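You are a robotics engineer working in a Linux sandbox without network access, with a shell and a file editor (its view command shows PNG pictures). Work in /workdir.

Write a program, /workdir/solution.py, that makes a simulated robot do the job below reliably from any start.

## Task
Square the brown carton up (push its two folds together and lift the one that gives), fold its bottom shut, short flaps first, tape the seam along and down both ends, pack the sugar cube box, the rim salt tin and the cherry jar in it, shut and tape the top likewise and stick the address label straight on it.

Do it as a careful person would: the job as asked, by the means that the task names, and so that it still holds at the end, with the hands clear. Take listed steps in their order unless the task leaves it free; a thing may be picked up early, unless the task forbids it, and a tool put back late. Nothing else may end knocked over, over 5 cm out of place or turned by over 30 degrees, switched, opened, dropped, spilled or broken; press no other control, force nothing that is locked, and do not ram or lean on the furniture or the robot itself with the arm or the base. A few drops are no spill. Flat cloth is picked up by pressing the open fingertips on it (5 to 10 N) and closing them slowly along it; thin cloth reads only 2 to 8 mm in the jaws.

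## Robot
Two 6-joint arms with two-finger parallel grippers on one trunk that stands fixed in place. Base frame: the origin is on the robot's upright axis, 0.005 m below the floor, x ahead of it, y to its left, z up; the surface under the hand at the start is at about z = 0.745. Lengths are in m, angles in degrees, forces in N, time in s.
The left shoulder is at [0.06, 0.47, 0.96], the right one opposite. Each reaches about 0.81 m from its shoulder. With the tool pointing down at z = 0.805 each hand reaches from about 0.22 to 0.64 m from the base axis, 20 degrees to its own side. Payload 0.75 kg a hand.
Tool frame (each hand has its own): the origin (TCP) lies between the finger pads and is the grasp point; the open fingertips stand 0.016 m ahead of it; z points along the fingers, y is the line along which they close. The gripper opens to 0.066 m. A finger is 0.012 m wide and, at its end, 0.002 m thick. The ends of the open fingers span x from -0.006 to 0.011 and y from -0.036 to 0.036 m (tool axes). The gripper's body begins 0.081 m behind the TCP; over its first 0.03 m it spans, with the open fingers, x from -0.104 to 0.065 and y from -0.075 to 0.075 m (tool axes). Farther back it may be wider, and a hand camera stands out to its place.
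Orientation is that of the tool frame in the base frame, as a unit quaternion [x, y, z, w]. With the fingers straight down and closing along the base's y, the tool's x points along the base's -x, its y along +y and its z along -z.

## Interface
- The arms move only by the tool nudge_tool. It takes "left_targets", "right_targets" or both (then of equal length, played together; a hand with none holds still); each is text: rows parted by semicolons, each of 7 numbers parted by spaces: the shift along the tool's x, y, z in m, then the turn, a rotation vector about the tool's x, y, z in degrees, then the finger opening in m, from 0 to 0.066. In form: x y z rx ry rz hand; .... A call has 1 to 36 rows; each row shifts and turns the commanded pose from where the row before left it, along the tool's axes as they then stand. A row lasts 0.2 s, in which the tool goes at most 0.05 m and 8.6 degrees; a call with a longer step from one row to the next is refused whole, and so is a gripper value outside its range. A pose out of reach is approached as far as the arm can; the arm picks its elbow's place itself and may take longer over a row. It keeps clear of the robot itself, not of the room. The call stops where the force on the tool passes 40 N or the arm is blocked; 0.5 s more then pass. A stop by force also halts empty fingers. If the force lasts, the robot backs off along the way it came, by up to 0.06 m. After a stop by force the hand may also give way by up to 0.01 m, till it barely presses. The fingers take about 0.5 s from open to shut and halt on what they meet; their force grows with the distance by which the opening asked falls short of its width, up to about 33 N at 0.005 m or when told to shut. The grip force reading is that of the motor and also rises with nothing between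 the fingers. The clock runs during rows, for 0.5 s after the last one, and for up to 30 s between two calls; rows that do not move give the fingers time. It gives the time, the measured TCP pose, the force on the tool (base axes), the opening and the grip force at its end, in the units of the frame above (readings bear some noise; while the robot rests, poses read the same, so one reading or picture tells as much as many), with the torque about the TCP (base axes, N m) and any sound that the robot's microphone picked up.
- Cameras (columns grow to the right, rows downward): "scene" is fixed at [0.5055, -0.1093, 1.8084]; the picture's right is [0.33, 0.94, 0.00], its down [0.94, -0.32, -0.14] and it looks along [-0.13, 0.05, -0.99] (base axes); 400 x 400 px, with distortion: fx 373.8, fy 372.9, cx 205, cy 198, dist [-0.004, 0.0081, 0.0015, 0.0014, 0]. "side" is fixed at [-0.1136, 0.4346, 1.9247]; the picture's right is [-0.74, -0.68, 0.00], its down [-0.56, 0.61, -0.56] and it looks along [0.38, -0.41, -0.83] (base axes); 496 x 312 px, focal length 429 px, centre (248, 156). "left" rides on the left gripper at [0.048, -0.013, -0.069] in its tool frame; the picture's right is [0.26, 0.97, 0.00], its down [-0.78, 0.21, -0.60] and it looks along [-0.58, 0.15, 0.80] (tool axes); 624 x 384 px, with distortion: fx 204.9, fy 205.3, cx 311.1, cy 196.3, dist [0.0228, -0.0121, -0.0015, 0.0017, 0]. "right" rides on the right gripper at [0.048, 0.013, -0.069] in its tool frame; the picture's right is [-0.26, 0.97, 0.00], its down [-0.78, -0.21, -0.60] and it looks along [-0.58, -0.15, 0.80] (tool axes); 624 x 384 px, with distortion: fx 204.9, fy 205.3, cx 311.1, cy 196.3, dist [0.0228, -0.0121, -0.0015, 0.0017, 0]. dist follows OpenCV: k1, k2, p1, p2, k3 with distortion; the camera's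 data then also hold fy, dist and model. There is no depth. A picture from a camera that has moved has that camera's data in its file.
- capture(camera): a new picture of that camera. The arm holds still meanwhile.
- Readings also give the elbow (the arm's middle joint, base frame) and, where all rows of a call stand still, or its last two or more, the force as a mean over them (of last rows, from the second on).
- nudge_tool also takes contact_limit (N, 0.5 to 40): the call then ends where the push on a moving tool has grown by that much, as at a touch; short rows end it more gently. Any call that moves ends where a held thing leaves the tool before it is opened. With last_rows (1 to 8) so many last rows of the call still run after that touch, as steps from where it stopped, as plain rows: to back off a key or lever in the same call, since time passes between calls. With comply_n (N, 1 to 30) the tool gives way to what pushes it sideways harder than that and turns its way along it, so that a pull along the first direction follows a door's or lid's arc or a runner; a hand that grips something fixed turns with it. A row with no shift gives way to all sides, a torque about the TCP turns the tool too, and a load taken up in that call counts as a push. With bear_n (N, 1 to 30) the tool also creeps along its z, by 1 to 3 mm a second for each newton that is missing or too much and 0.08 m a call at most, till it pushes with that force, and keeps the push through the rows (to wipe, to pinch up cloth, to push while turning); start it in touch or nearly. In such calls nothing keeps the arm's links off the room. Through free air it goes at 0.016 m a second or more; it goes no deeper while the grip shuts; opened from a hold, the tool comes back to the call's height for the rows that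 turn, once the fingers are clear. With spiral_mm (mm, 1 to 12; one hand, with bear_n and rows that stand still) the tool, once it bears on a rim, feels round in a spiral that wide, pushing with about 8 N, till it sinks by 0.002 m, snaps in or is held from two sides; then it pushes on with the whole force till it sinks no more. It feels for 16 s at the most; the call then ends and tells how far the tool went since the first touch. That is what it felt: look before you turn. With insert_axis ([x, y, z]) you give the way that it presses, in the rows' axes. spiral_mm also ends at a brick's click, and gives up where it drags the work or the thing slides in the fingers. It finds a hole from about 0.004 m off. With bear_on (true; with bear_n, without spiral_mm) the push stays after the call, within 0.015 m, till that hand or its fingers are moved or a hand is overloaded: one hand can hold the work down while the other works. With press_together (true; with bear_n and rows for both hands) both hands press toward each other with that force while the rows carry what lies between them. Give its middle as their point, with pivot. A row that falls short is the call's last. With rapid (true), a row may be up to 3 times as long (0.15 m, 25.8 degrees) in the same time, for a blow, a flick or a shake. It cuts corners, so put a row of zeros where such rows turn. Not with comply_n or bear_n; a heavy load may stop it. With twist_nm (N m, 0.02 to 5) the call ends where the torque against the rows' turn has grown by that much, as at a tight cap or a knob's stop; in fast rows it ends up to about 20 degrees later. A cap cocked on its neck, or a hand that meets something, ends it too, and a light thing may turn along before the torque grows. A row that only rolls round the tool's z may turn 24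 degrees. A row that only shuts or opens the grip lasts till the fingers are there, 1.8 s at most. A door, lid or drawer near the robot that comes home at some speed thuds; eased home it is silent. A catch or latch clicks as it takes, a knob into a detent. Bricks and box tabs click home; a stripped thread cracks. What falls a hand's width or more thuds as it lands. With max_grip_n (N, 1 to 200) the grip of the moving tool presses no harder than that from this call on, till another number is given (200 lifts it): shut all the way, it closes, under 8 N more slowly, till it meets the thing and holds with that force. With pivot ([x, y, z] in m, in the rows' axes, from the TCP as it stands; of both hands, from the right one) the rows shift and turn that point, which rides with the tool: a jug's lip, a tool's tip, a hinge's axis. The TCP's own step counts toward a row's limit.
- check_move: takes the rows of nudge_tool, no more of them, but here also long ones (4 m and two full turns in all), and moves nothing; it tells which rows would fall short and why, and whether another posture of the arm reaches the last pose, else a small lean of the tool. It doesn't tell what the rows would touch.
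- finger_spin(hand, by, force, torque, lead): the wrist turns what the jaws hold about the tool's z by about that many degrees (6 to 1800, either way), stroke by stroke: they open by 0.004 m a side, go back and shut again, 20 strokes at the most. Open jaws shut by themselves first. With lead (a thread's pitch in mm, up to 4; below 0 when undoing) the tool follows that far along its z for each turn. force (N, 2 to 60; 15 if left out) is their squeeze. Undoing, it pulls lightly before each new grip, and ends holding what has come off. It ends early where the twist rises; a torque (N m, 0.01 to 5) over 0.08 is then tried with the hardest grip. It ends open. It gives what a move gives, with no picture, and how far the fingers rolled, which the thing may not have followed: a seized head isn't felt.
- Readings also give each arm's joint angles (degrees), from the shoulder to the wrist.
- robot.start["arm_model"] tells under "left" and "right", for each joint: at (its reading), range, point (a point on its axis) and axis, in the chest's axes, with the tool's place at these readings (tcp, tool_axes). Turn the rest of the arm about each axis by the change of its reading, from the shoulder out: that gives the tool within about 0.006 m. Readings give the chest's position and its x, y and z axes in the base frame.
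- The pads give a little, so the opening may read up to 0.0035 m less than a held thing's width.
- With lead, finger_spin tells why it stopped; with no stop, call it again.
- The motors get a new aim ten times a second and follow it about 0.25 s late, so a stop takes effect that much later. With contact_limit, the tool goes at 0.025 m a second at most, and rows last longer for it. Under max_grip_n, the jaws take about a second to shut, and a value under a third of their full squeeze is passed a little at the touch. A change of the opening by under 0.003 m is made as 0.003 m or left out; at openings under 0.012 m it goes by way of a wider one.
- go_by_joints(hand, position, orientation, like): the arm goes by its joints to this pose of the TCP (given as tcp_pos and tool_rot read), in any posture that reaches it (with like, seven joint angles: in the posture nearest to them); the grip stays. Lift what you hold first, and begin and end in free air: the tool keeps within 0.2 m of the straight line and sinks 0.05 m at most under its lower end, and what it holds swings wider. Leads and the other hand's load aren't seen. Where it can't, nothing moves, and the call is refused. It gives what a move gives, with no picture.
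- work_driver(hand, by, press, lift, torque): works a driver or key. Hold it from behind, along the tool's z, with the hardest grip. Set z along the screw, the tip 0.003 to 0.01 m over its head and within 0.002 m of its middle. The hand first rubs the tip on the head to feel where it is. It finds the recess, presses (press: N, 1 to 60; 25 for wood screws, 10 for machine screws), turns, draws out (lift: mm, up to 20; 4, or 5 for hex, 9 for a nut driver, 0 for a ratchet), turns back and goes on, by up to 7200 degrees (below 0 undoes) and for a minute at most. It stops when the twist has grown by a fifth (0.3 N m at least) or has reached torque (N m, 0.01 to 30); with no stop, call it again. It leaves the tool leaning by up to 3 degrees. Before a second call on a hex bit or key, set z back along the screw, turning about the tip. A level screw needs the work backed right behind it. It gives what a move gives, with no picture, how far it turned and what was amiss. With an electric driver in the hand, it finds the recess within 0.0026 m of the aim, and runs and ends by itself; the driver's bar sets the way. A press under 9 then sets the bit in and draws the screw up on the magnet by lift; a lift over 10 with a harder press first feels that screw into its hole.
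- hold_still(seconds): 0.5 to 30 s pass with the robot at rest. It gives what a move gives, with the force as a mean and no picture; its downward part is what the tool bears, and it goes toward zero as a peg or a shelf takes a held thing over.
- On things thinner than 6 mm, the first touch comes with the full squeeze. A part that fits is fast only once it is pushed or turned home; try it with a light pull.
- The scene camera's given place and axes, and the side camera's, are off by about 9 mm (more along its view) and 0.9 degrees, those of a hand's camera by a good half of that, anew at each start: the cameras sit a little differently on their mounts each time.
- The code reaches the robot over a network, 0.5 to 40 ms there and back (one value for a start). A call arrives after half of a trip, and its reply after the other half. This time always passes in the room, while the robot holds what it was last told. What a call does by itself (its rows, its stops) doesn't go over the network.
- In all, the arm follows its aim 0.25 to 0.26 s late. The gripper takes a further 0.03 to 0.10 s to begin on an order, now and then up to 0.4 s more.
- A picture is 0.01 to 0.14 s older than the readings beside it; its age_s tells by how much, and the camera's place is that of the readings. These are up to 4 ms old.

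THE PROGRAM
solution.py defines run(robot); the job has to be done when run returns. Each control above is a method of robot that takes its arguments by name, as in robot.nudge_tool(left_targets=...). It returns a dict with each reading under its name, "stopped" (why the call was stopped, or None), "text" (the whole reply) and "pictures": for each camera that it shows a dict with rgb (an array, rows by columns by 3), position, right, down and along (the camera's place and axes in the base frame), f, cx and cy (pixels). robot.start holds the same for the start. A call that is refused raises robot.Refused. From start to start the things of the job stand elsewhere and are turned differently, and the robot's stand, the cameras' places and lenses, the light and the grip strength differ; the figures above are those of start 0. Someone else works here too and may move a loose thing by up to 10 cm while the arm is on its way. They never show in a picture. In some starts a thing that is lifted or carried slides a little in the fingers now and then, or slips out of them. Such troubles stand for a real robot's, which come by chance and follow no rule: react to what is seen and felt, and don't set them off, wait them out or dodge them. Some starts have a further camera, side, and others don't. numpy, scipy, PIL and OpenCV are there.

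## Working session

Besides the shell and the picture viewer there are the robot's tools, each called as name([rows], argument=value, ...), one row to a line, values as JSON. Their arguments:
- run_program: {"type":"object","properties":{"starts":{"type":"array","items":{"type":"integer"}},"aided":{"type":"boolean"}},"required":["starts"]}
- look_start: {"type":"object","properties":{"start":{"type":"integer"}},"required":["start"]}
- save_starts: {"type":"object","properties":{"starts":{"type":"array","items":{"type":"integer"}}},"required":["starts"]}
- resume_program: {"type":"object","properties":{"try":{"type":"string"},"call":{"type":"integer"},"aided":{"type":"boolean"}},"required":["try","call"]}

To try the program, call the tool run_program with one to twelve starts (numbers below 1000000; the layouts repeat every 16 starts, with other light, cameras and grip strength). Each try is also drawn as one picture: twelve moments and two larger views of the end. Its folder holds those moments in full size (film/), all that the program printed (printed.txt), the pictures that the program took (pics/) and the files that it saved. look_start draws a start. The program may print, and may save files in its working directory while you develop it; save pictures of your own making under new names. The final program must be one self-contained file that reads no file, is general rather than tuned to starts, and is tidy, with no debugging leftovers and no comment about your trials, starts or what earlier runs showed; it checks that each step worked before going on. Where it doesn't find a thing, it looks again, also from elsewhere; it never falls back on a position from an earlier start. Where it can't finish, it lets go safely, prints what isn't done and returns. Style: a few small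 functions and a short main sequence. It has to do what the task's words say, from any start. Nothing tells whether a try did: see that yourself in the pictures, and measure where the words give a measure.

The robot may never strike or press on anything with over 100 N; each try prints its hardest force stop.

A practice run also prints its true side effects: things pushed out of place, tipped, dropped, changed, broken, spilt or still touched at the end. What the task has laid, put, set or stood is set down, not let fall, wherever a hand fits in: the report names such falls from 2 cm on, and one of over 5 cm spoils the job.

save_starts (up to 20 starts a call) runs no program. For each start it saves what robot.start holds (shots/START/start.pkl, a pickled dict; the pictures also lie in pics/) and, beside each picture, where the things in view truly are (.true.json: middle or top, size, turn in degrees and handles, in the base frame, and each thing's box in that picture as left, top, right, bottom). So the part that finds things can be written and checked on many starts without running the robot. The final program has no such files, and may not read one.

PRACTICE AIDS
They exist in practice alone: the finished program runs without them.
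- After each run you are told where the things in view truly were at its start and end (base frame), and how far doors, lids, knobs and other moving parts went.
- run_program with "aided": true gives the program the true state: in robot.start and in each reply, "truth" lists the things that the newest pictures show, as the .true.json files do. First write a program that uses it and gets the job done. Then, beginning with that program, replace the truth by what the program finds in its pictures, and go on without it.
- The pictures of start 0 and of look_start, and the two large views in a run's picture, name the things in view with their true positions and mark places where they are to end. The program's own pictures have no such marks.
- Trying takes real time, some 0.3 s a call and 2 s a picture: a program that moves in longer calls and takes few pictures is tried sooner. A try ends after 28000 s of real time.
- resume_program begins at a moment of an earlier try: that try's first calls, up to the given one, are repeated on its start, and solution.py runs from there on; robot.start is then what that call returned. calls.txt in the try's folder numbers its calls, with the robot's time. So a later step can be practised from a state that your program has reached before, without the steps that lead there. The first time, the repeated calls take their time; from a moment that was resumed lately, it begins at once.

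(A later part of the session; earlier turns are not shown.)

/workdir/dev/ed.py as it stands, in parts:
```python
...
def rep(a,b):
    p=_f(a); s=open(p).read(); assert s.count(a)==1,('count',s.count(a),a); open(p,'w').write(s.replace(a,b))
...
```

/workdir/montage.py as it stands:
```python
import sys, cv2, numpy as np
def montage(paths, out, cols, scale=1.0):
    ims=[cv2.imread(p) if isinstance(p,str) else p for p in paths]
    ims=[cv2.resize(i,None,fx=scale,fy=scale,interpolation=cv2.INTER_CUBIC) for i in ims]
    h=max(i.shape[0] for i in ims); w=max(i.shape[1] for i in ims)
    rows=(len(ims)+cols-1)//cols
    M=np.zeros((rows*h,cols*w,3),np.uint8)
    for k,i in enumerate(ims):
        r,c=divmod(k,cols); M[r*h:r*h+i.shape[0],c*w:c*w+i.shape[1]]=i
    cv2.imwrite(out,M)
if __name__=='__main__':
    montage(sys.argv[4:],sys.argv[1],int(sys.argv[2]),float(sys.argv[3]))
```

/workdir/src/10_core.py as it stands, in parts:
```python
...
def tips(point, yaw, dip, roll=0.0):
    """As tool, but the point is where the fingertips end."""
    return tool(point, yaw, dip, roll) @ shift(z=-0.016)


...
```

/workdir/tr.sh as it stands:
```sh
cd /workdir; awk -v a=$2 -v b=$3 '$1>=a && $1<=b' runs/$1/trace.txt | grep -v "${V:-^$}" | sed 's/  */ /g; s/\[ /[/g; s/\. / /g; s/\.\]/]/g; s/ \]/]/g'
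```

```bash
cd /workdir && tail -25 src/10_core.py; cat src/50_tape.py src/60_pack.py src/70_label.py dev/hooks.py; cat g.sh par.sh tmp/p.py
```

```text
        """Takes each arm to its joint angles by turning all joints evenly."""
        count = 1 + int(max(np.abs(q - arm.q).max() for arm, q in goals.items()) / np.radians(degrees))
        self.play({arm: [*np.linspace(arm.q, q, count + 1)[1:], q] for arm, q in goals.items()})

    def rise(self, *arms, height=CLEAR):
        self.play({arm: arm.climb(arm.q, height) for arm in arms})

    def enter(self, routes, height=CLEAR):
        """Brings each hand from above to the first pose of its route, in a posture that suits all of it."""
        goals = {arm: arm.entry(route) for arm, route in routes.items()}
        self.rise(*routes, height=height)
        descents = {arm: arm.climb(q, height)[::-1] for arm, q in goals.items()}
        for arm, path in descents.items():
            if path[0][4] * arm.q[4] > 0.05 or not self.jump(arm, path[0]):
                self.swing({arm: path[0]})
        self.play(descents)

    def jaws(self, arm, width, force=200):
        arm.grip = width
        self.play({arm: [arm.q] * 3}, max_grip_n=force)

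    def bear(self, arm, newtons):
        """Has a hand press down where it stands, until told otherwise."""
        for arm.push in np.linspace(arm.push, -newtons * Z, 3)[1:]:
            self.move({arm: [arm.aim]})


# ---------------------------------------------------------------- the tape gun

GUN_GRASP = tips([-0.034, -0.019, 0.0186], 0, 56, 180)
GUN_HANG = turn(Y, -21, (-0.033, 0, 0.022)) @ GUN_GRASP
GUN_BALLS = np.array([(0.01, 0, 0.029, 0), (-0.14, -0.019, 0.029, 0.018), (-0.1, -0.019, 0.029, 0.018), (0.11, -0.025, 0.029, 0.028),
                      (0.14, -0.051, 0.012, 0.013), (0.14, -0.051, 0.046, 0.013),
                      *((*point, 0.031) for point in ring(0.027, 0.029, 0.033, 0.008, 6))])
ROLLER, ON_WALL, ON_TOP = shift(0.14, -0.051, 0.029), LONG + 0.0125, SHUT + 0.012


def shove_gun(rig, gun, end, roll):
    """Slides the tape gun over the table by its handle."""
    right, grasp = rig.right, tips([-0.052, -0.019, 0.018], 0, 90, roll)
    rig.stand(apply(end, [(0.033, 0.008, 0), (-0.06, 0, 0)]))
    rig.fill(apply(end, gun.points))
    right.grip = 0.05
    rig.enter({right: [shift(z=0.15) @ gun.pose @ grasp, gun.pose @ grasp, end @ grasp]})
    rig.confirm(right, gun)
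    rig.move({right: [gun.pose @ shift(z=0.05) @ grasp, gun.pose @ grasp]})
    rig.jaws(right, 0)
    rig.holds(right, 0.015, 0.028, gun.name)
    rig.move({right: [between(gun.pose, end, share) @ grasp for share in (0.5, 1)]}, step=0.008, degrees=2)
    rig.jaws(right, 0.05)
    rig.move({right: [shift(z=0.15) @ end @ grasp]}, step=0.02)


def take_gun(rig, gun):
    """Lifts the tape gun by its handle. It swings down in the fingers until it rests against the hand."""
    right = rig.right
    right.grip = 0.045
    rig.enter({right: [gun.pose @ shift(-0.03, 0, 0.15) @ GUN_GRASP, gun.pose @ GUN_GRASP]})
    rig.confirm(right, gun)
    rig.move({right: [gun.pose @ shift(z=0.07) @ GUN_GRASP, gun.pose @ GUN_GRASP]})
    rig.jaws(right, 0)
    rig.holds(right, 0.015, 0.028, gun.name)
    right.load = 0.42, np.c_[apply(inverse(GUN_HANG), GUN_BALLS[:, :3]), GUN_BALLS[:, 3]]
    rig.move({right: [gun.pose @ shift(z=0.09) @ GUN_GRASP]}, step=0.008)
    rig.holds(right, 0.015, 0.028, gun.name)


def lay_gun(rig, gun):
    right = rig.right
    rig.enter({right: [gun.pose @ shift(z=0.22) @ GUN_GRASP, gun.pose @ GUN_GRASP]})
    rig.move({right: [gun.pose @ shift(z=0.09) @ GUN_GRASP]}, step=0.02)
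    rig.move({right: [gun.pose @ GUN_GRASP]}, step=0.006)
    right.load = NO_LOAD
    rig.jaws(right, 0.045)
    rig.move({right: [gun.pose @ shift(z=0.1) @ GUN_GRASP]}, step=0.02)


def bring_gun(cell, ends):
    """Slides the tape gun to the first of these places where the hand can take it."""
    gun = cell.things["gun"]

    def free_the_gun(rig, end, roll):
        if not np.allclose(end, gun.pose):
            shove_gun(rig, gun, end, roll)
        take_gun(rig, gun.at(end))

    end, roll = choose(cell, free_the_gun, itertools.product(ends, [0]), cell.besides(gun))
    if not np.allclose(end, gun.pose):
        shove_gun(cell, gun, end, roll)
        gun.pose = end
        cell.confirm(cell.right, gun)


def free_gun(cell):
    bring_gun(cell, around(cell.things["gun"].pose, span(0.2, 0.02), (0, 0.03), (0, -20, 20, -40, 40)))


def roller_at(frame, x, z, angle, push_x=0.0, push_z=0.0):
    """The hand's pose that has the gun's roller at (x, z) of the carton with its handle at an angle from the way it goes,
    allowing for how the grip gives under the roller's push."""
    handle = -heading(0, angle)
    roller = shift(x, 0, z)
    roller[:3, :3] = np.column_stack([-handle, np.cross(Y, handle), -Y])
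    hand, push = roller @ inverse(ROLLER) @ GUN_HANG, np.array([push_x, 0, push_z])
    pads = apply(hand, (0, 0, 0.012))
    return frame @ shift(*0.002 * push) @ turn(hand[:3, 0], 20 * np.cross(roller[:3, 3] - pads, push) @ hand[:3, 0], pads) @ hand


def run_tape(rig, frame, angle, aside):
    """Rolls tape up the far end wall, along the seam and down the near one, and cuts it, while the left hand holds the carton."""
    left, right = rig.arms
    strokes = [[roller_at(frame, *stage) for stage in stroke] for stroke in (
        [(0.16, 0.12, 100), (0.155, 0.012, angle), (ON_WALL, 0.012, angle)],
        [(ON_WALL, 0.012, angle, -4.5), (ON_WALL, 0.048, angle, -4.5), (ON_WALL, ON_TOP, angle - 8, -3),
         (0.095, ON_TOP, 84, 0, -7), (0.06, ON_TOP, 80, 0, -7)],
        [(-0.122, ON_TOP, 80, 0, -7), (-0.122, ON_TOP, 78), (-0.13, ON_TOP, 45), (-0.141, 0.064, 25), (-0.142, 0.04, 22),
         (-ON_WALL, 0.04, 22, 4.5), (-ON_WALL, 0.015, 22, 4.5)],
        [(-0.142, 0.015, 40), (-0.15, 0, 65), (-0.165, -0.015, 75)])]
    away = frame @ shift(*-0.075 * heading(-aside)) @ inverse(frame) @ strokes[-1][-1]
    rig.enter({right: sum(strokes, [])})
    rig.move({right: strokes[0]})
    rig.bear(left, 18)
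    rig.move({right: strokes[1]}, step=0.005, degrees=2.5)
    peek(rig, "far", left, right)
    rig.bear(left, 0)
    left.grip, beside = 0.0, frame @ tips([-0.03, 0.066, 0.06], -35, 32, -30)
    rig.move({left: [shift(z=0.025) @ left.aim, shift(z=0.02) @ beside, beside]})
    rig.bear(left, 22)
    rig.move({right: strokes[2]}, step=0.005, degrees=2.5)
    peek(rig, "near", left, right)
    rig.move({right: [*strokes[3], away, shift(z=0.12) @ away]}, step=0.006, degrees=3)
    rig.bear(left, 0)
    rig.move({left: [shift(z=0.05) @ beside]})
    peek(rig, "cut")


# ---------------------------------------------------------------- the goods

SLOTS = {"sugar": (0.001, 76, (0, 180)), "tin": (-0.081, 115, (0,)), "jar": (0.082, 115, (180,))}


def reach_good(rig, side, good, grasp, then=()):
    arm = rig.arms[side]
    arm.grip = OPEN
    rig.enter({arm: [good.pose @ grasp @ shift(z=-0.1), good.pose @ grasp, *then]})
    rig.confirm(arm, good)
    rig.move({arm: [good.pose @ grasp @ shift(z=-0.06), good.pose @ grasp]})


def move_good(rig, side, good, grasp, end, height):
    """Picks a good up, carries it at some height and sets it down."""
    arm, width = rig.arms[side], 2 * good.boxes[0, 1, 1]
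    rig.stand([end[:3, 3]])

    def route():
        inward = 0.2 * (height - 0.085) * unit((arm.shoulder - good.pose[:3, 3]) * (1, 1, 0))
        return [pose @ grasp for pose in (shift(z=0.085) @ good.pose, shift(*inward + height * Z) @ good.pose, shift(z=height) @ end, end)]

    reach_good(rig, side, good, grasp, route())
    rig.jaws(arm, 0, 14)
    arm.grip = width
    arm.load = 0.1, np.c_[apply(inverse(grasp), line(*(good.boxes[0, :, 0] - good.boxes[0, :, 1]), 0, 0.025, 3)[[1, 0, 2]]), [0.02] * 3]
    for pose in route():
        rig.holds(arm, width - 0.008, width + 0.006, good.name)
        arm.grip = 0 if isinstance(rig, Cell) else width
        rig.move({arm: [pose]}, step=0.012, degrees=4)
    arm.load = NO_LOAD
    rig.jaws(arm, width + 0.01)
    rig.move({arm: [shift(z=height) @ arm.aim]}, step=0.015)


def grasps(good, dips):
    yaws = (0, 180) if len(good.yaws) > 1 else range(0, 360, 30)
    return [(yaw, tips((0, 0, good.boxes[0, 1, 2] / 2 - 0.008), yaw, dip)) for dip in dips for yaw in yaws]


def set_aside(cell, name, zone):
    """Moves a good, with either hand, to a place off a zone from where the right hand can pack it."""
    good, dip = cell.things[name], SLOTS[name][1]
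    things = [*cell.besides(good), zone]

    def ways(end):
        turns = (0, 180) if len(good.yaws) > 1 else (0, -40, 40)
        return [(side, good, grasp, end @ turn(Z, yaw), 0.085)
                for _, grasp in grasps(good, (90, 75, 62)) for side in (0, 1) for yaw in turns]

    def hand_over(rig, end):
        rig.fill(apply(end, good.points))
        rig.stand([end[:3, 3]])
        pickups = [(1, good.at(end), grasp) for _, grasp in grasps(good, [dip])]
        rig.leave(rehearse(cell, reach_good, pickups, cell.besides(good), rig.least)[1])
        rig.leave(rehearse(cell, move_good, ways(end), cell.besides(good), rig.least)[1])

    middle = place(0.3, 0.03, good.pose[2, 3], 90 * (len(good.yaws) > 1))
    end, = choose(cell, hand_over, zip(around(middle, span(0.15, 0.03), span(0.09, 0.03), (0, -35, 35)[:len(good.yaws)])), things)
    perform(cell, move_good, ways(end), cell.besides(good))
    good.pose = end


def pack(cell, name):
    """Puts a good in its place on the carton's floor."""
    good, (x, dip, facings) = cell.things[name], SLOTS[name]
    carton = cell.locate(cell.carton)
    walls = Thing("walls", None, [np.sort(np.array(box) * (side, side, 1), 0) for side in (-1, 1) for box in (
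        [(0.122, -WIDE, 0), (LONG, WIDE, 0.196)], [(-LONG, 0.087, 0), (LONG, WIDE, 0.2)])], None).at(carton.pose)

    def ways():
        return [(1, good, grasp, carton.pose @ place(x, 0, 0.009, facing - yaw), 0.23)
                for yaw, grasp in grasps(good, [dip]) for facing in facings]

    try:
        choose(cell, move_good, ways(), [*cell.besides(good, carton), walls])
    except Failed:
        set_aside(cell, name, carton)
    perform(cell, move_good, ways(), [*cell.besides(good, carton), walls])
    del cell.things[name]


# ---------------------------------------------------------------- the label

LABEL = shift(-0.01, 0.044, SHUT)


def stick_label(rig, feeder, frame, roll):
    """Peels the label off its feeder with the left hand, and dabs it down on the carton with the right."""
    left, right = rig.arms
    pinch, spot = tips([-0.04, 0, 0.073], 0, 20, roll), frame @ LABEL
    lay = [spot @ tips([x, 0, z], 0, 20, roll) for x, z in ((-0.02, 0.1), (-0.02, 0.055), (-0.034, 0.03), (-0.039, 0.012))]

    def dab(x):
        press = spot @ tips([x, 0, 0], 180, 80)
        rig.move({right: [shift(z=0.015) @ right.aim, shift(z=0.015) @ press, press]}, step=0.008)
        rig.bear(right, 8)
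        rig.bear(right, 0)

    left.grip, right.grip = OPEN, 0.04
    rig.enter({left: [feeder.pose @ tips([-0.06, 0, 0.19], 0, 55, roll), feeder.pose @ pinch, *lay]})
    rig.confirm(left, feeder)
    left.grip = 0.024
    rig.move({left: [feeder.pose @ shift(z=0.03) @ pinch @ shift(z=-0.05), feeder.pose @ pinch @ shift(z=-0.04), feeder.pose @ pinch]}, step=0.008)
    rig.jaws(left, 0)
    rig.move({left: [feeder.pose @ shift(x, 0, z) @ pinch for x, z in ((0, 0.015), (-0.02, 0.03), (-0.03, 0.08), (-0.03, 0.14))]}, step=0.006)
    rig.enter({right: [spot @ tips([x, 0, z], 180, 80) for x, z in ((0.09, 0.06), (0.047, 0), (-0.05, 0))]})
    rig.move({left: lay[:1]}, step=0.02)
    rig.move({left: lay[1:]}, step=0.006)
    for x in (0.047, 0.033, 0.019):
        dab(x)
    rig.jaws(left, 0.012)
    rig.move({left: [spot @ tips([x, 0, z], 0, 20, roll) for x, z in ((-0.08, 0.014), (-0.16, 0.05))]}, step=0.007)
    for x in (0.005, -0.009, -0.023, -0.037, -0.051):
        dab(x)
    rig.rise(left, right)


def label(cell):
    feeder, carton = cell.things["feeder"], cell.carton
    perform(cell, stick_label, [(feeder, carton.frame, roll) for roll in (90, -90)], cell.besides(feeder, carton))

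# ================= DEV HOOKS
import pickle, os, sys, traceback, time, builtins
np.set_printoptions(precision=3, suppress=True, linewidth=220)
REAL='/runs/' in os.getcwd()
def print(*a,**k):
    if REAL:
        with open('log.txt','a') as f: builtins.print(*a,**k,file=f)
    else: builtins.print(*a,**k)
class Spy:
    def __init__(s, robot): s.r=robot; s.start=robot.start; s.Refused=robot.Refused; s.n=0; s.H=[]; s.T={}; s.seen(robot.start); s.t=0
    def seen(s,o):
        for t in o.get('truth') or []: s.T[t['name']]=dict(t,n=s.n)
    def __getattr__(s,name):
        f=getattr(s.r,name)
        def call(**kw):
            try: o=f(**kw)
            except s.Refused as e: s.refused=getattr(s.__dict__,'refused',0)+1; raise
            s.n+=1; s.seen(o); s.H+=['%d:'%s.n+l[7:11] for l in o['text'].split('\n') if l.startswith('heard')]; s.t=o.get('time_s',s.t)
            ex=[l for l in o['text'].split('\n') if not l.startswith(('left_','right_','chest','time_s','taken','left joints','right joints','stops so','stopped in','heard: rip','heard: snap'))]
            if ex or o['stopped']: print('  #%d'%s.n,name,o['stopped'],' | '.join(ex)[:260])
            return o
        return call
def fmt(o):
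    if isinstance(o,Thing): return o.name.split()[-1]+fmt(o.pose)
    if isinstance(o,np.ndarray) and o.shape==(4,4): return '(%.3f %.3f %.0f)'%(o[0,3],o[1,3],yaw_of(o))
    if isinstance(o,(tuple,list)): return '['+' '.join(map(fmt,o))+']'
    return '%.3g'%o if isinstance(o,(float,np.floating)) else getattr(o,'__name__',str(o))
def show(rig,*arms,tag=''):
    for a in arms: print('#%d %s %s at'%(rig.robot.n,tag,a.side[0]),a.pose[:3,3],'err',((a.pose-a.aim)[:3,3]*1e3).round(1),'w %.4f'%a.width)
_possible=possible
def possible(*a): o=_possible(*a); print(' possible',a[1].__name__,fmt(o),end=';'); return o
_choose=choose
def choose(cell,motion,options,things):
    t=time.time(); o=_choose(cell,motion,options,things); r=Rehearsal(cell,things,-1); motion(r,*o)
    print(' plan %s %.0fs room %.0f'%(motion.__name__,time.time()-t,r.room*1e3),fmt(o)); return o
def true_frame(T,age=99999,now=0):
    g=lambda n:(lambda t:t if t and now-t['n']<age else None)(T.get('brown carton '+n if n else 'brown carton'))
    th=[g(n)['now'] for n in('left wall','right wall') if g(n)]+[180-g(n)['now'] for n in ['back wall'] if g(n)]; th=np.radians(th[0]) if th else np.pi/2
    w=np.array([np.cos(th),np.sin(th),0]); n=np.array([np.sin(th),-np.cos(th),0])
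    M={'front':(-.085*w-.002*Y,-Y,.0555),'back':(.085*w+.002*Y,Y,.0555),'left':(-.12*X-.002*n,-n,.0515),'right':(.12*X+.002*n,n,.0515)}; a=[];b=[]
    for k,(p,o,h) in M.items():
        t=g('' if k=='front' else k+' wall')
        if t: a.append(p); b.append(t['centre'])
        for e,s in(('bottom',1),('top',-1)):
            t=g('%s %s flap'%(k,e))
            if t: a.append(p+s*h*Z); b.append(t['pivot'])
    if len(a)<3: return None,0,''
    a,b=np.array(a),np.array(b); R_=Rotation.align_vectors(b-b.mean(0),a-a.mean(0))[0].as_matrix(); K=shift(*(b.mean(0)-R_@a.mean(0))); K[:3,:3]=R_
    fl=' | '.join(' '.join('%d'%g('%s %s flap'%(k,e))['now'] if g('%s %s flap'%(k,e)) else '?' for k in('left','right','front','back')) for e in('bottom','top'))
    return K,np.degrees(th),fl
def report(cell,tag,age=4):
    r=cell.robot; K,th,fl=true_frame(r.T,age,r.n); c=cell.carton; txt=''
    if K is not None:
        if isinstance(c,Carton):
            E=inverse(c.pose)@K; d=E[:3,3]-c.stance[:3,3]; txt='err %s yaw %.1f roll %.0f tilt %.1f'%((d*1e3).round(),yaw_of(E),np.degrees(np.arctan2(E[2,1],E[2,2])),np.degrees(E[2,0]))
        else:
            t=r.T['brown carton']; txt='err %s yaw %.1f'%(((apply(inverse(c.pose),t['centre'])-[0,0,.002])*1e3).round(),t['yaw']+90-yaw_of(c.pose))
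        txt+=' th %.0f fl %s'%(th,fl)
    print('#%d'%r.n,tag,txt,*r.H); r.H=[]
def fingers(cell,tag,*arms):
    if not(REAL and isinstance(cell,Cell)): return
    r=cell.robot; r.capture(camera='side' if 'side' in CAMS else 'scene'); K,th,fl=true_frame(r.T,1,r.n)
    if K is None: return print(tag,'unseen')
    E=inverse(cell.carton.pose)@K
    print('#%d'%r.n,tag,'roll %.0f th %.0f'%(np.degrees(np.arctan2(E[2,1],E[2,2])),th),*['%s%s f%.0f'%(a.side[0],(apply(inverse(K)@a.pose,[(0,s*a.width/2,.016) for s in ((-1,1) if a.width>.005 else [0])])*1e3).round().ravel(),np.linalg.norm(a.force)) for a in arms],'lag %.0f'%(1e3*sum(abs((a.aim-a.pose)[:3,3]@K[:3,0]) for a in arms)))
def truth_locate(cell,*shapes,**k):
    if not REAL: cell.carton=shapes[0]; return shapes[0]
    r=cell.robot; r.capture(camera='side' if 'side' in CAMS else 'scene'); K,th,fl=true_frame(r.T,1,r.n); c=min(shapes,key=lambda s:abs(abs(K[2,2])-abs(s.stance[2,2])))
    c.pose=place(*K[:2,3],c.pose[2,3],yaw_of(K)); cell.carton=c; report(cell,'TL',1); return c
def peek(cell,tag='',*arms):
    if REAL and isinstance(cell,Cell):
        cell.robot.capture(camera='side' if 'side' in CAMS else 'scene'); report(cell,'  '+tag+' '+' '.join(a.side[0]+str((((inverse(cell.carton.pose)@a.pose)-(inverse(cell.carton.pose)@a.aim))[:3,3]*1e3).round()) for a in arms),1)
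_play=Rig.play
def play(s,paths,**o):
    def tr():
        if REAL:
            with open('trace.txt','a') as f: builtins.print(s.robot.n,[x.name for x in traceback.extract_stack() if x.name not in('play','tr','move','<module>')][-1][:12],*['%s%s e%s f%s w%.1f'%(a.side[0],(a.pose[:3,3]*1e3).round().astype(int),((a.pose-a.aim)[:3,3]*1e3).round(1),a.force.round().astype(int),a.width*1e3) for a in s.arms if a in paths or np.abs(a.pose-a.aim)[:3,3].max()>.004],file=f)
            with open('joints.pkl','ab') as f: pickle.dump([(s.robot.n,a.side,a.goal,a.reading,a.drift,a.force,a.offset,a.load[0],a.push) for a in paths],f)
    try: _play(s,paths,**o)
    finally: tr()
Rig.play=play
_touch=Cell.touch_table
def touch_table(s,a): z=a.shoulder[2]; _touch(s,a); print('  touch %s %.1f'%(a.side[0],(z-a.shoulder[2])*1e3),end='')
Cell.touch_table=touch_table
CAMS=[]; HITS=[]
_fit=fit_carton
def fit_carton(v,c): o=_fit(v,c); HITS.append(int(o[2])); return o
_locate=Cell.locate
def locate(cell,*shapes,**k):
    HITS.clear(); was=shapes[0].pose
    try: return _locate(cell,*shapes,**k)
    finally: save(cell,'loc%d'%cell.robot.n,0); report(cell,'LOC %s moved %s skew %.0f hits %s'%(fmt(cell.carton.pose),fmt(inverse(was)@cell.carton.pose),getattr(cell.carton,'skew',0),HITS))
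Cell.locate=locate
_search=search
def search(*a): o=_search(*a); search.score=o[1]; return o
_spot=Thing.spot
TRUE={'flat carton':('brown carton',90),'label feeder':('address label',90),'tape gun':('red tape gun',0),'leaflet':('leaflet',90)}
def spot(s,views,near,reach):
    ok=_spot(s,views,near,reach); n,dy=TRUE.get(s.name,(s.name,0)); t=SPY[0].T.get(n) if SPY else None
    print('  spot',s.name.split()[-1],'%.2f'%search.score,fmt(s.pose) if ok else 'NO',*([((s.pose[:2,3]-t['centre'][:2])*1e3).round(),'%.0f'%wrap(yaw_of(s.pose)-t['yaw']-dy) if len(s.yaws)>1 else ''] if t and ok else []),end=';' if reach>.21 else '\n'); return ok
Thing.spot=spot; SPY=[]
_look=Camera.look
def look(s,robot):
    rgb=robot.capture(camera=s.name)['pictures'][s.name]['rgb']; v=View(s,rgb)
    if REAL:
        with open('views.pkl','ab') as f: pickle.dump((robot.n,s.name,v.reading,v.pose,cv2.imencode('.png',rgb)[1]),f)
    return v
Camera.look=look
class _P(pickle.Pickler):
    def persistent_id(s,o): return o.__name__ if isinstance(o,type) and o in (Cell,Arm,Camera,Thing,Carton) else 'robot' if isinstance(o,Spy) else None
class _U(pickle.Unpickler):
    def persistent_load(s,n): return globals().get(n)
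def save(cell,name,say=1):
    if REAL: _P(open(name+'.pkl','wb')).dump((cell.robot.n,list(CAMS),cell))
    if REAL and say: print('SAVED',name,'@',cell.robot.n,'t %.0f real %.0f'%(cell.robot.t,time.time()-T0))
def load(path,robot=None):
    n,cams,cell=_U(open('/workdir/runs/'+path+'.pkl','rb')).load(); CAMS[:]=cams; cell.robot=robot
    if robot: robot.n=n
    fresh={t.name:t for t in known_things().values()}
    for t in cell.besides():
        if t.name in fresh: t.marks,t.boxes=fresh[t.name].marks,fresh[t.name].boxes
    return cell
T0=time.time()
def steps(robot,path,*todo):
    cell=begin(robot,path)
    try:
        for f in todo: f(cell); save(cell,'%s%d'%(f.__name__.strip('<>'),cell.robot.n))
    except Failed as e: print('FAILED',e,[f.name for f in traceback.extract_tb(e.__traceback__)][1:]); peek(cell); save(cell,'fail')
def begin(robot,path=None):
    spy=Spy(robot); SPY[:]=[spy]
    if path: return load(path,spy)
    CAMS[:]=list(robot.start['pictures']); return Cell(spy)
# g.sh path 'step,step' [extra code]
cd /workdir; printf '%b\ndef go(c):\n    for f in (%s,): f(c)\ndef run(robot): steps(robot,"%s",%s)\n' "$3" "$2" "$1" "$2" > dev/rg.py; if [ -n "$DRY" ]; then sh d.sh rg $1; else sh b.sh rg; fi
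cd /workdir; python3 $1 0 1 2 3 4 5 6 7 > tmp/o1.txt 2>&1 & python3 $1 8 9 10 11 12 13 14 15 > tmp/o2.txt 2>&1; wait; cat tmp/o1.txt tmp/o2.txt
exec(open('dev/off.py').read())
for k in map(int,sys.argv[1:]):
    print('\n==',k,end=' '); c=dry(k)
    try:
        free_gun(c); square_up(c); stand_on_end(c); print('\n  ',end=''); seal(c); lay_on_side(c); stand_upright(c); print('\n  ',end='')
        for n in SLOTS: pack(c,n)
        print('\n  ',end=''); seal(c); label(c)
    except Failed as e: print('FAILED',e,[f.name for f in traceback.extract_tb(e.__traceback__)][1:])
```

```bash
cd /workdir && cat dev/off.py; cat tmp/p1.py; cat e.sh last.sh
```

```text
import os; os.environ["OMP_NUM_THREADS"]="1"; os.environ["OPENBLAS_NUM_THREADS"]="1"
import sys,pickle,glob
for f in sorted(glob.glob('/workdir/src/*.py'))+['/workdir/dev/hooks.py']: exec(compile(open(f).read(),f,'exec'))
sys.path.insert(0,'/workdir')
from montage import montage
class _R:
    Refused=KeyError; n=0; T={}; H=[]
    def __init__(s,k=4): s.start=pickle.load(open('/workdir/shots/%d/start.pkl'%k,'rb'))
WORLD=pickle.load(open('/workdir/dev/world.pkl','rb'))
class Dry(Cell):
    def play(s,paths,**o):
        for a,p in paths.items(): s.jump(a,p[-1])
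    def jump(s,a,q): a.goal=a.reading=q-a.offset; return True
    def wait(s): pass
    def confirm(s,*a): pass
    def holds(s,*a): pass
    feel=Rehearsal.feel; touch_table=Rehearsal.touch_table
    def locate(s,*shapes,arms=None):
        s.watch(arms or s.arms,apply(shapes[0].pose,shapes[0].corners.mean(0)),0.32); s.carton=shapes[0]; return s.carton
def dry(k):
    c=Dry(_R(k%16)); flat=c.carton; flat.pose=WORLD[k]['flat'].copy()
    for n,t in c.things.items(): t.pose=WORLD[k][n].copy()
    c.table=cv2.convexHull(np.vstack([apply(t.pose,t.points*(.8 if t is flat else 1)) for t in c.besides()])[:,:2].astype(np.float32)); c.gun_home=c.things['gun'].pose
    return c
def views_of(run,cell,ns=None):
    f=open('/workdir/runs/%s/views.pkl'%run,'rb'); out=[]; cams={c.name:c for c in cell.cameras.values()}
    while True:
        try: n,name,reading,pose,png=pickle.load(f)
        except EOFError: return out
        if ns is None or n in ns:
            rgb=cv2.imdecode(png,1); v=View(cams[name],rgb); v.rgb,v.reading,v.n=rgb,reading,n; v.pose=pose; out.append(v)
def rectify(v,T,xr,yr,res=.001):
    xs=np.arange(*xr,res); ys=np.arange(*yr,res)[::-1]; G=np.stack(np.meshgrid(xs,ys),-1); uv=v.project(apply(T,np.dstack([G,0*G[...,0]]))).astype(np.float32)
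    im=cv2.remap(v.rgb[...,::-1].copy(),uv[...,0],uv[...,1],cv2.INTER_CUBIC)
    for x in np.arange(np.ceil(xr[0]/.02),xr[1]/.02):
        for y in np.arange(np.ceil(yr[0]/.02),yr[1]/.02): cv2.drawMarker(im,(int(round((x*.02-xr[0])/res)),int(round((ys[0]-y*.02)/res))),(255,0,0),cv2.MARKER_CROSS,11 if x==y==0 else 3)
    return im
def cropat(v,p,r,size=120,pts=None):
    u=v.project(np.array([p]))[0]; k=r*v.camera.focal[0]/np.linalg.norm(p-v.pose[:3,3])*(1+.5*np.sum(((u-v.camera.centre)/v.camera.focal)**2)); s=size/2/k
    M=np.array([[s,0,size/2-s*u[0]],[0,s,size/2-s*u[1]]]); im=cv2.warpAffine(v.rgb[...,::-1].copy(),M,(size,size),flags=cv2.INTER_CUBIC)
    if pts is not None:
        for q in v.project(pts): cv2.circle(im,tuple((M@np.r_[q,1]).round().clip(-999,999).astype(int)),1,(255,0,0),-1)
    return im
class Top:
    def __init__(s,k=240,txt=''):
        s.k=k; s.im=np.full((int(k*.95),int(k*1.3),3),255,np.uint8); s.poly(np.array([[0,-.65,0],[.18,-.65,0],[.18,.65,0],[0,.65,0]]),(150,150,150))
        for x in np.arange(0,1,.1):
            for y in np.arange(-.8,.5,.1): cv2.circle(s.im,tuple(s.px(np.array([[x,y]]))[0]),int(abs(y)<.01),(120,120,120),-1)
        for y in (-.47,.47): cv2.circle(s.im,tuple(s.px(np.array([[.06,y]]))[0]),4,(0,0,0),-1)
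        cv2.putText(s.im,txt,(2,12),0,.45,(0,0,0)); cv2.rectangle(s.im,(0,0),s.im.shape[1::-1],(0,0,0))
    def px(s,p): return np.c_[(.48-p[:,1])*s.k,(.95-p[:,0])*s.k].round().astype(np.int32)
    def poly(s,p,c): cv2.polylines(s.im,[cv2.convexHull(s.px(p))],True,c,1,cv2.LINE_AA)
    def things(s,th):
        for k,t in th.items():
            for b in t.boxes if t.pose is not None else []: s.poly(apply(t.pose,grid(*b.T)),dict(flat=(30,90,160),sugar=(200,0,200),tin=(0,150,0),jar=(0,170,220),gun=(0,0,220)).get(k,(60,60,60)))
        return s
def why(cell,motion,option,things):
    names=['base']+[t.name.split()[-1] for t in things for b in t.boxes]; worst={}
    class W(Rehearsal):
        def leave(s,room): s.k=getattr(s,'k','joint'); worst[s.k]=min(worst.get(s.k,1),room); s.k='joint'
        def stand(s,p): s.k='table'; super().stand(p)
        def fill(s,points,radii=0.):
            out=np.abs(points@s.frames[:,:3,:3].transpose(0,2,1)+s.frames[:,None,:3,3])-s.halves; d=np.linalg.norm(np.maximum(out,0),axis=2)+np.minimum(out.max(2),0)-radii
            for n,row in zip(names,d): j=row.argmin(); s.k=n+('/r%d'%(radii[j]*1e3) if np.ndim(radii) else '/box'); s.leave(row[j])
    try: motion(W(cell,things,-1),*option)
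    except Failed as e: worst[str(e)]=-1
    return ' '.join('%s=%d'%(k,v*1e3) for k,v in sorted(worst.items(),key=lambda kv:kv[1]) if v<AMPLE-.001)
def choose(cell,motion,options,things):
    t=time.time(); options,o2=itertools.tee(options)
    try: o=_choose(cell,motion,options,things)
    except Failed: o=next(o2); print('NO',motion.__name__,fmt(o),why(cell,motion,o,things)); raise
    print('%s %.0fs'%(motion.__name__,time.time()-t),fmt(o).replace('carton',''),why(cell,motion,o,things),end='; '); return o

def survey_of(run):
    k=int(run.split('start')[1]); c=Cell(_R(k))
    if run[:3]=='056':
        ds,T=pickle.load(open('/workdir/runs/%s/views.pkl'%run,'rb')); cams={a and a.side:k for a,k in c.cameras.items()}; vs=[]
        for d in ds: v=View(cams[d['arm']],d['rgb']); v.rgb=d['rgb']; v.reading=d.get('reading'); v.settle(); vs.append(v)
        return c,vs
    vs=views_of(run,c,range(38)); [v.settle() for v in vs]; return c,vs
def dryload(path):
    c=load(path,_R()); c.__class__=Dry; c.look=lambda *a:[]; return c
exec(open('/workdir/dev/off.py').read())
import io,contextlib
for k in map(int,sys.argv[1:]):
    print('\n%d:'%k,end=' '); f='/workdir/tmp/sq%d.pkl'%k
    try:
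        if not os.path.exists(f):
            c=dry(k)
            with contextlib.redirect_stdout(io.StringIO()):
                try: free_gun(c)
                except Failed as e: pass
                square_up(c)
            c.robot=None; pickle.dump(c,open(f,'wb'))
        c=pickle.load(open(f,'rb'))
        stand_on_end(c); c.carton=Carton(place(.4,-.2,c.carton.pose[2,3],-45),0,UNFOLDED,SHUT); turn_upright(c)
    except Failed as e: print('FAIL',e)
cd /workdir; (echo "exec(open('/workdir/dev/ed.py').read())"; cat) | python3 -
cd /workdir; N=${N:-$(ls runs | sort | tail -1 | cut -d_ -f1)}; for D in runs/${N}_*; do echo "== $D"; cat $D/log.txt 2>/dev/null | grep -v "${V:-^$}" | sed 's/  */ /g; s/\b0\././g; s/\[ /[/g; s/\. / /g; s/\.\]/]/g; s/carton(/(/g' | cut -c1-${W:-330}; done
```

```bash
cd /workdir && sh e.sh <<'E'
rep("tips(middle + half, 180, 0, roll + carton.roll)", "tips(middle + half, 180, 0, roll)")
rep("[(0.01, 0), (0.026, 0)]", "[(0.012, 0.03)]")
E
sh par.sh tmp/p1.py | cut -c1-420; DRY=1 sh g.sh 073_start9/opn137 'stand_on_end,seal,turn_upright'
```

```text
0: FAIL there is no room to open the carton

1: roll_over 3s [(0.342 -0.232 -87) (0.400 -0.180 -72) [0.012 0.03] 180 0.02] base/box=7; work_on_the_carton 2s [(0.380 -0.230 -72)] ; slide 0s [(0.400 -0.200 -45) (0.380 -0.230 -72) -1 0] ; roll_over 0s [(0.380 -0.230 -72) (0.380 -0.230 -72) [0 -0.027] 180 0.02] ; 
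2: roll_over 0s [(0.353 -0.181 -89) (0.400 -0.180 -72) [0.012 0.03] 180 0.02] ; work_on_the_carton 0s [(0.380 -0.180 -72)] ; slide 0s [(0.400 -0.200 -45) (0.380 -0.180 -72) -1 0] ; roll_over 0s [(0.380 -0.180 -72) (0.380 -0.180 -72) [0 -0.027] 180 0.02] ; 
3: NO roll_over [carton(0.416 -0.265 -68) carton(0.380 -0.180 -72) [0.012 0.03] 0 0.02] the right arm does not reach=-1000 base/box=3
FAIL there is no room to roll over

4: roll_over 0s [(0.362 -0.201 -85) (0.400 -0.180 -72) [0.012 0.03] 180 0.02] ; work_on_the_carton 10s [(0.340 -0.255 -82)] joint=13; slide 0s [(0.400 -0.200 -45) (0.340 -0.255 -82) -1 0] table=13; roll_over 0s [(0.340 -0.255 -82) (0.340 -0.255 -82) [0 -0.027] 180 0.02] tin/r15=12 table=13; 
5: roll_over 0s [(0.393 -0.236 -95) (0.400 -0.180 -72) [0.012 0.03] 180 0.02] ; work_on_the_carton 1s [(0.380 -0.205 -82)] ; slide 0s [(0.400 -0.200 -45) (0.380 -0.205 -82) -1 0] ; roll_over 0s [(0.380 -0.205 -82) (0.380 -0.205 -82) [0 -0.027] 180 0.02] ; 
6: NO roll_over [carton(0.358 -0.176 -95) carton(0.380 -0.180 -72) [0.012 0.03] 0 0.02] the right arm does not reach=-1000 leaflet/box=-20 base/box=3
FAIL there is no room to roll over

7: roll_over 0s [(0.380 -0.099 -95) (0.400 -0.180 -72) [0.012 0.03] 180 0.09] ; work_on_the_carton 0s [(0.380 -0.180 -72)] ; slide 0s [(0.400 -0.200 -45) (0.380 -0.180 -72) -1 0] ; roll_over 0s [(0.380 -0.180 -72) (0.380 -0.180 -72) [0 -0.027] 180 0.02] ; 
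8: roll_over 0s [(0.413 -0.254 -75) (0.400 -0.180 -72) [0.012 0.03] 180 0.02] ; work_on_the_carton 7s [(0.400 -0.305 -72)] ; slide 0s [(0.400 -0.200 -45) (0.400 -0.305 -72) -1 0] ; roll_over 0s [(0.400 -0.305 -72) (0.400 -0.305 -72) [0 -0.027] 180 0.02] ; 
9: roll_over 0s [(0.364 -0.256 -85) (0.380 -0.180 -82) [0.012 0.03] 180 0.02] ; work_on_the_carton 7s [(0.360 -0.230 -72)] joint=10; slide 0s [(0.400 -0.200 -45) (0.360 -0.230 -72) -1 0] ; roll_over 0s [(0.360 -0.230 -72) (0.360 -0.230 -72) [0 -0.027] 180 0.02] box/r15=9; 
10: roll_over 0s [(0.362 -0.201 -85) (0.400 -0.180 -72) [0.012 0.03] 180 0.02] ; work_on_the_carton 10s [(0.380 -0.180 -82)] joint=2; slide 0s [(0.400 -0.200 -45) (0.380 -0.180 -82) -1 0] ; roll_over 0s [(0.380 -0.180 -82) (0.380 -0.180 -82) [0 -0.027] 180 0.02] feeder/r15=1 gun/r30=3 tin/r15=3 base/box=12; 
11: roll_over 12s [(0.402 -0.201 -85) (0.400 -0.180 -72) [0.012 0.03] 180 0.02] gun/r35=7; work_on_the_carton 0s [(0.360 -0.180 -72)] ; slide 0s [(0.400 -0.200 -45) (0.360 -0.180 -72) -1 0] ; roll_over 0s [(0.360 -0.180 -72) (0.360 -0.180 -72) [0 -0.027] 180 0.02] ; 
12: roll_over 8s [(0.370 -0.316 -85) (0.400 -0.205 -62) [0.012 0.03] 180 0.02] gun/r35=11 feeder/box=11; work_on_the_carton 1s [(0.360 -0.230 -72)] ; slide 0s [(0.400 -0.200 -45) (0.360 -0.230 -72) -1 0] ; roll_over 0s [(0.360 -0.230 -72) (0.360 -0.230 -72) [0 -0.027] 180 0.02] ; 
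13: NO roll_over [carton(0.358 -0.201 -95) carton(0.380 -0.180 -72) [0.012 0.03] 0 0.02] the right arm does not reach=-1000 base/box=3
FAIL there is no room to roll over

14: NO roll_over [carton(0.356 -0.181 -95) carton(0.380 -0.180 -72) [0.012 0.03] 0 0.02] the right arm does not reach=-1000 base/box=3
FAIL there is no room to roll over

15: roll_over 13s [(0.364 -0.181 -85) (0.400 -0.180 -72) [0.012 0.03] 180 0.02] gun/r35=7; work_on_the_carton 4s [(0.460 -0.155 -82)] ; slide 0s [(0.400 -0.200 -45) (0.460 -0.155 -82) -1 0] ; roll_over 0s [(0.460 -0.155 -82) (0.460 -0.155 -82) [0 -0.027] 180 0.02] tin/r15=13 joint=13; 
roll_over 0s [(0.359 -0.262 -86) (0.400 -0.180 -72) [0.012 0.03] 180 0.02] ; work_on_the_carton 0s [(0.400 -0.180 -42)] ; slide 0s [(0.400 -0.180 -72) (0.400 -0.180 -42) -1 0] ; run_tape 0s [(0.400 -0.180 -42) 118 0] ; work_on_the_carton 7s [(0.360 -0.230 -72)] joint=12; slide 0s [(0.400 -0.180 -42) (0.360 -0.230 -72) -1 0] ; roll_over 0s [(0.360 -0.230 -72) (0.360 -0.230 -72) [0 -0.027] 180 0.02] box/r15=11; dry ok
built
```

resume_program(try="073_start9", call=137, aided=true)

```text
start 9: the program ran to its end; ended at 315 s after 56 calls; force stops 0; side effects: gift carton back bottom is still touched; picture: runs/084_start9/film.png
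truly, at the start (base frame, m): brown carton middle [0.25, -0.17, 0.741], turned -92.0 degrees; sugar cube box middle [0.351, 0.035, 0.756], turned -36.0 degrees; brown carton inside top [0.201, -0.169, 0.828], turned -92.0 degrees; rim salt tin middle [0.323, 0.247, 0.756], turned 69.0 degrees; cherry jar middle [0.349, 0.159, 0.769], turned 45.0 degrees; address label middle [0.489, 0.055, 0.814], turned -91.0 degrees; label feeder middle [0.515, 0.055, 0.777], turned -91.0 degrees; brown carton left top flap middle [0.346, -0.138, 0.748], turned to 0.0 degrees (shut 90.0, open 0.0); brown carton left wall middle [0.251, -0.135, 0.748], turned to 2.0 degrees (shut 90.0, open 0.0); brown carton front top flap middle [0.349, -0.173, 0.741], turned to 0.0 degrees (shut 90.0, open 0.0); brown carton left bottom flap middle [0.156, -0.133, 0.748], turned to 0.0 degrees (shut 90.0, open 0.0); brown carton back top flap middle [0.344, -0.343, 0.751], turned to 0.0 degrees (shut 90.0, open 0.0); brown carton back wall middle [0.245, -0.34, 0.751], turned to 178.0 degrees (shut 90.0, open 0.0); brown carton front bottom flap middle [0.151, -0.168, 0.741], turned to 0.0 degrees (shut 90.0, open 0.0); brown carton back bottom flap middle [0.147, -0.337, 0.751], turned to 0.0 degrees (shut 90.0, open 0.0)
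truly, at the end (base frame, m): brown carton middle [0.352, -0.191, 0.88], turned -18.0 degrees; sugar cube box middle [0.351, 0.035, 0.756], turned -36.0 degrees; rim salt tin middle [0.323, 0.247, 0.756], turned 69.0 degrees; cherry jar middle [0.349, 0.159, 0.769], turned 45.0 degrees; address label middle [0.489, 0.055, 0.814], turned -91.0 degrees; brown carton left bottom flap middle [0.306, -0.102, 0.975], turned to -0.3 degrees (shut 90.0, open 0.0); brown carton right bottom flap middle [0.536, -0.177, 0.975], turned to 1.9 degrees (shut 90.0, open 0.0); brown carton back bottom flap middle [0.491, -0.09, 0.979], turned to 0.8 degrees (shut 90.0, open 0.0); brown carton front bottom flap middle [0.352, -0.191, 0.979], turned to 0.2 degrees (shut 90.0, open 0.0); brown carton left wall middle [0.306, -0.103, 0.88], turned to 52.9 degrees (shut 90.0, open 0.0); brown carton back wall middle [0.491, -0.089, 0.88], turned to 127.1 degrees (shut 90.0, open 0.0); brown carton right wall middle [0.537, -0.178, 0.88], turned to 52.9 degrees (shut 90.0, open 0.0); brown carton left top flap middle [0.305, -0.102, 0.785], turned to -1.4 degrees (shut 90.0, open 0.0); brown carton back top flap middle [0.493, -0.084, 0.782], turned to -7.3 degrees (shut 90.0, open 0.0); brown carton front top flap middle [0.353, -0.188, 0.782], turned to 5.7 degrees (shut 90.0, open 0.0); brown carton right top flap middle [0.536, -0.178, 0.785], turned to 1.4 degrees (shut 90.0, open 0.0)
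truly, parts that move: brown carton left top flap turns from 90 (shut) to 0 (open) degrees: 0 at the start, -1.4 to 0 on the way, -1.4 at the end; brown carton left wall turns from 90 (shut) to 0 (open) degrees: 2 at the start, 2 to 90.2 on the way, 52.9 at the end; brown carton front top flap turns from 90 (shut) to 0 (open) degrees: 0 at the start, -0.5 to 5.7 on the way, 5.7 at the end; brown carton left bottom flap turns from 90 (shut) to 0 (open) degrees: 0 at the start, -0.3 to 1.5 on the way, -0.3 at the end; brown carton back top flap turns from 90 (shut) to 0 (open) degrees: 0 at the start, -7.3 to 1.2 on the way, -7.3 at the end; brown carton back wall turns from 90 (shut) to 0 (open) degrees: 178 at the start, 89.8 to 178 on the way, 127.1 at the end; brown carton front bottom flap turns from 90 (shut) to 0 (open) degrees: 0 at the start, -0.2 to 0.2 on the way, 0.2 at the end; brown carton back bottom flap turns from 90 (shut) to 0 (open) degrees: 0 at the start, -1.7 to 0.8 on the way, 0.8 at the end
```

```bash
cd /workdir && sh last.sh
```

```text
== runs/084_start9
 plan roll_over 0s room 15 [(.359 -.262 -86) (.400 -.180 -72) [.012 .03] 180 .02]
#150 gap -.0020 roll 90 th 90 l[-126 8 30] f37 r[124 -17 32 124 49 32] f23 lag 6
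#153 carried roll -0 th 87 l[-125 16 28] f22 r[125 -14 30 129 52 31] f15 lag 8
#163 LOC (.400 -.186 -73) moved (.005 -.002 -1) skew 4 hits [149, 35] err [-2 -1 ] yaw 2.8 roll 0 tilt .0 th 87 fl 0 0 0 0 | 0 0 0 ?
SAVED stand_on_end163 @ 163 t 258 real 67
 plan work_on_the_carton 0s room 15 [(.400 -.180 -42)]
 plan slide 0s room 15 [(.400 -.186 -73) (.400 -.180 -42) -1 0]
#180 LOC (.409 -.189 -39) moved (.012 -.000 3) skew 6 hits [148] err [1 -6 ] yaw -3.5 roll 0 tilt .0 th 80 fl 0 0 0 0 | 0 ? 0 0
SAVED placed0 @ 180 t 287 real 98
FAILED the hand does not hold the flap ['seal', 'shut_and_tape', 'fold_long_flaps', 'holds', 'require']
#192 err [-20 45 -] yaw 21.3 roll -0 tilt .1 th 53 fl 0 1 0 0 | -1 ? 5 -7
SAVED fail @ 192 t 315 real 134
```

```bash
cd /workdir && sh tr.sh 084_start9 164 192 | cut -c1-200
```

```text
164 rise l[313 -18 1140] e[-1.4 -0.8 -5.3] f[4 -6 10] w65.9 r[260 -297 1158] e[0.3 2.4 -1.7] f[4 1 -6] w49.6
165 swing l[313 -18 1140] e[-1.4 -0.8 -5.3] f[6 -7 10] w65.9 r[316 -213 1157] e[2.8 1.2 -3.4] f[-6 -8 -8] w49.6
166 enter l[313 -18 1140] e[-1.4 -0.8 -5.3] f[5 -7 9] w65.9 r[317 -211 1060] e[0.6 0.4 -3.8] f[-1 -2 4] w49.6
167 slide l[313 -18 1140] e[-1.4 -0.8 -5.3] f[4 -5 10] w65.9 r[318 -211 1000] e[1.1 0.9 -4.1] f[0 1 7] w49.6
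168 jaws l[313 -18 1140] e[-1.4 -0.8 -5.3] f[5 -6 10] w65.9 r[318 -210 1000] e[1.4 1.2 -4.8] f[4 3 11] w2.6
169 slide l[313 -18 1140] e[-1.4 -0.8 -5.3] f[4 -6 10] w65.9 r[343 -245 1001] e[1.3 -0.8 -5] f[-1 2 6] w2.6
170 jaws l[313 -18 1140] e[-1.4 -0.8 -5.3] f[4 -7 9] w65.9 r[343 -245 1001] e[1.3 -0.8 -5] f[2 1 2] w50.0
171 slide l[313 -18 1140] e[-1.4 -0.8 -5.3] f[5 -7 10] w65.9 r[344 -244 1062] e[2.7 0.3 -2] f[1 1 -8] w50.0
172 rise l[313 -17 1162] e[-1.8 -0.1 1.7] f[-1 5 -12] w65.9 r[340 -248 1156] e[1.5 -0.6 -4] f[3 2 -5] w50.0
173 rise l[313 -17 1162] e[-1.8 -0.1 1.7] f[-2 4 -11] w65.9 r[340 -248 1157] e[1.6 -0.5 -3.4] f[1 0 2] w65.9
174 swing l[313 -17 1162] e[-1.8 -0.1 1.7] f[-2 5 -11] w65.9
175 swing r[260 -300 1157] e[0 -0.5 -2.7] f[6 5 9] w65.9
176 enter l[312 -17 1143] e[-2.8 -0.1 -1.5] f[1 -4 7] w65.9 r[263 -298 1139] e[3.2 1.8 -5.6] f[-2 0 6] w65.9
181 rise l[312 -16 1158] e[-2 0.4 -1.6] f[-1 2 -10] w0.0 r[262 -299 1158] e[2.3 0.4 -1.6] f[1 4 -4] w0.0
182 swing l[276 -81 1156] e[-1.1 -2.3 -3.8] f[4 -20 6] w0.0
183 swing r[533 -295 1157] e[0.9 -1.5 -1.2] f[-20 -7 -14] w0.0
184 enter l[275 -86 1004] e[-2.8 -2.5 -1.4] f[2 -3 6] w0.0 r[537 -294 1014] e[-0.2 -2.3 -3.3] f[0 -1 5] w0.0
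185 crease_short l[344 -137 977] e[-0.5 0.1 -5.4] f[10 -32 4] w0.0 r[469 -236 984] e[1.2 -0.7 -5] f[-12 -8 -5] w0.0
186 crease_short l[313 -112 1035] e[0.1 0 -2.1] f[10 -25 4] w0.0 r[471 -237 1057] e[3 -1.6 -1.8] f[-18 -9 -10] w0.0
187 rise l[313 -111 1035] e[-0.1 0.7 -1.3] f[9 -27 5] w49.6
188 swing l[321 -5 1029] e[2.2 -0.4 29.1] f[2 -11 12] w49.6
189 enter l[321 -5 1029] e[2.2 -0.4 29.1] f[2 -11 11] w49.6
190 fold_long_fl l[375 -59 1031] e[-5.7 -4.9 31.4] f[-13 15 15] w49.6
191 jaws l[387 -54 1032] e[5.7 0.9 32.1] f[-4 7 16] w0.0
```

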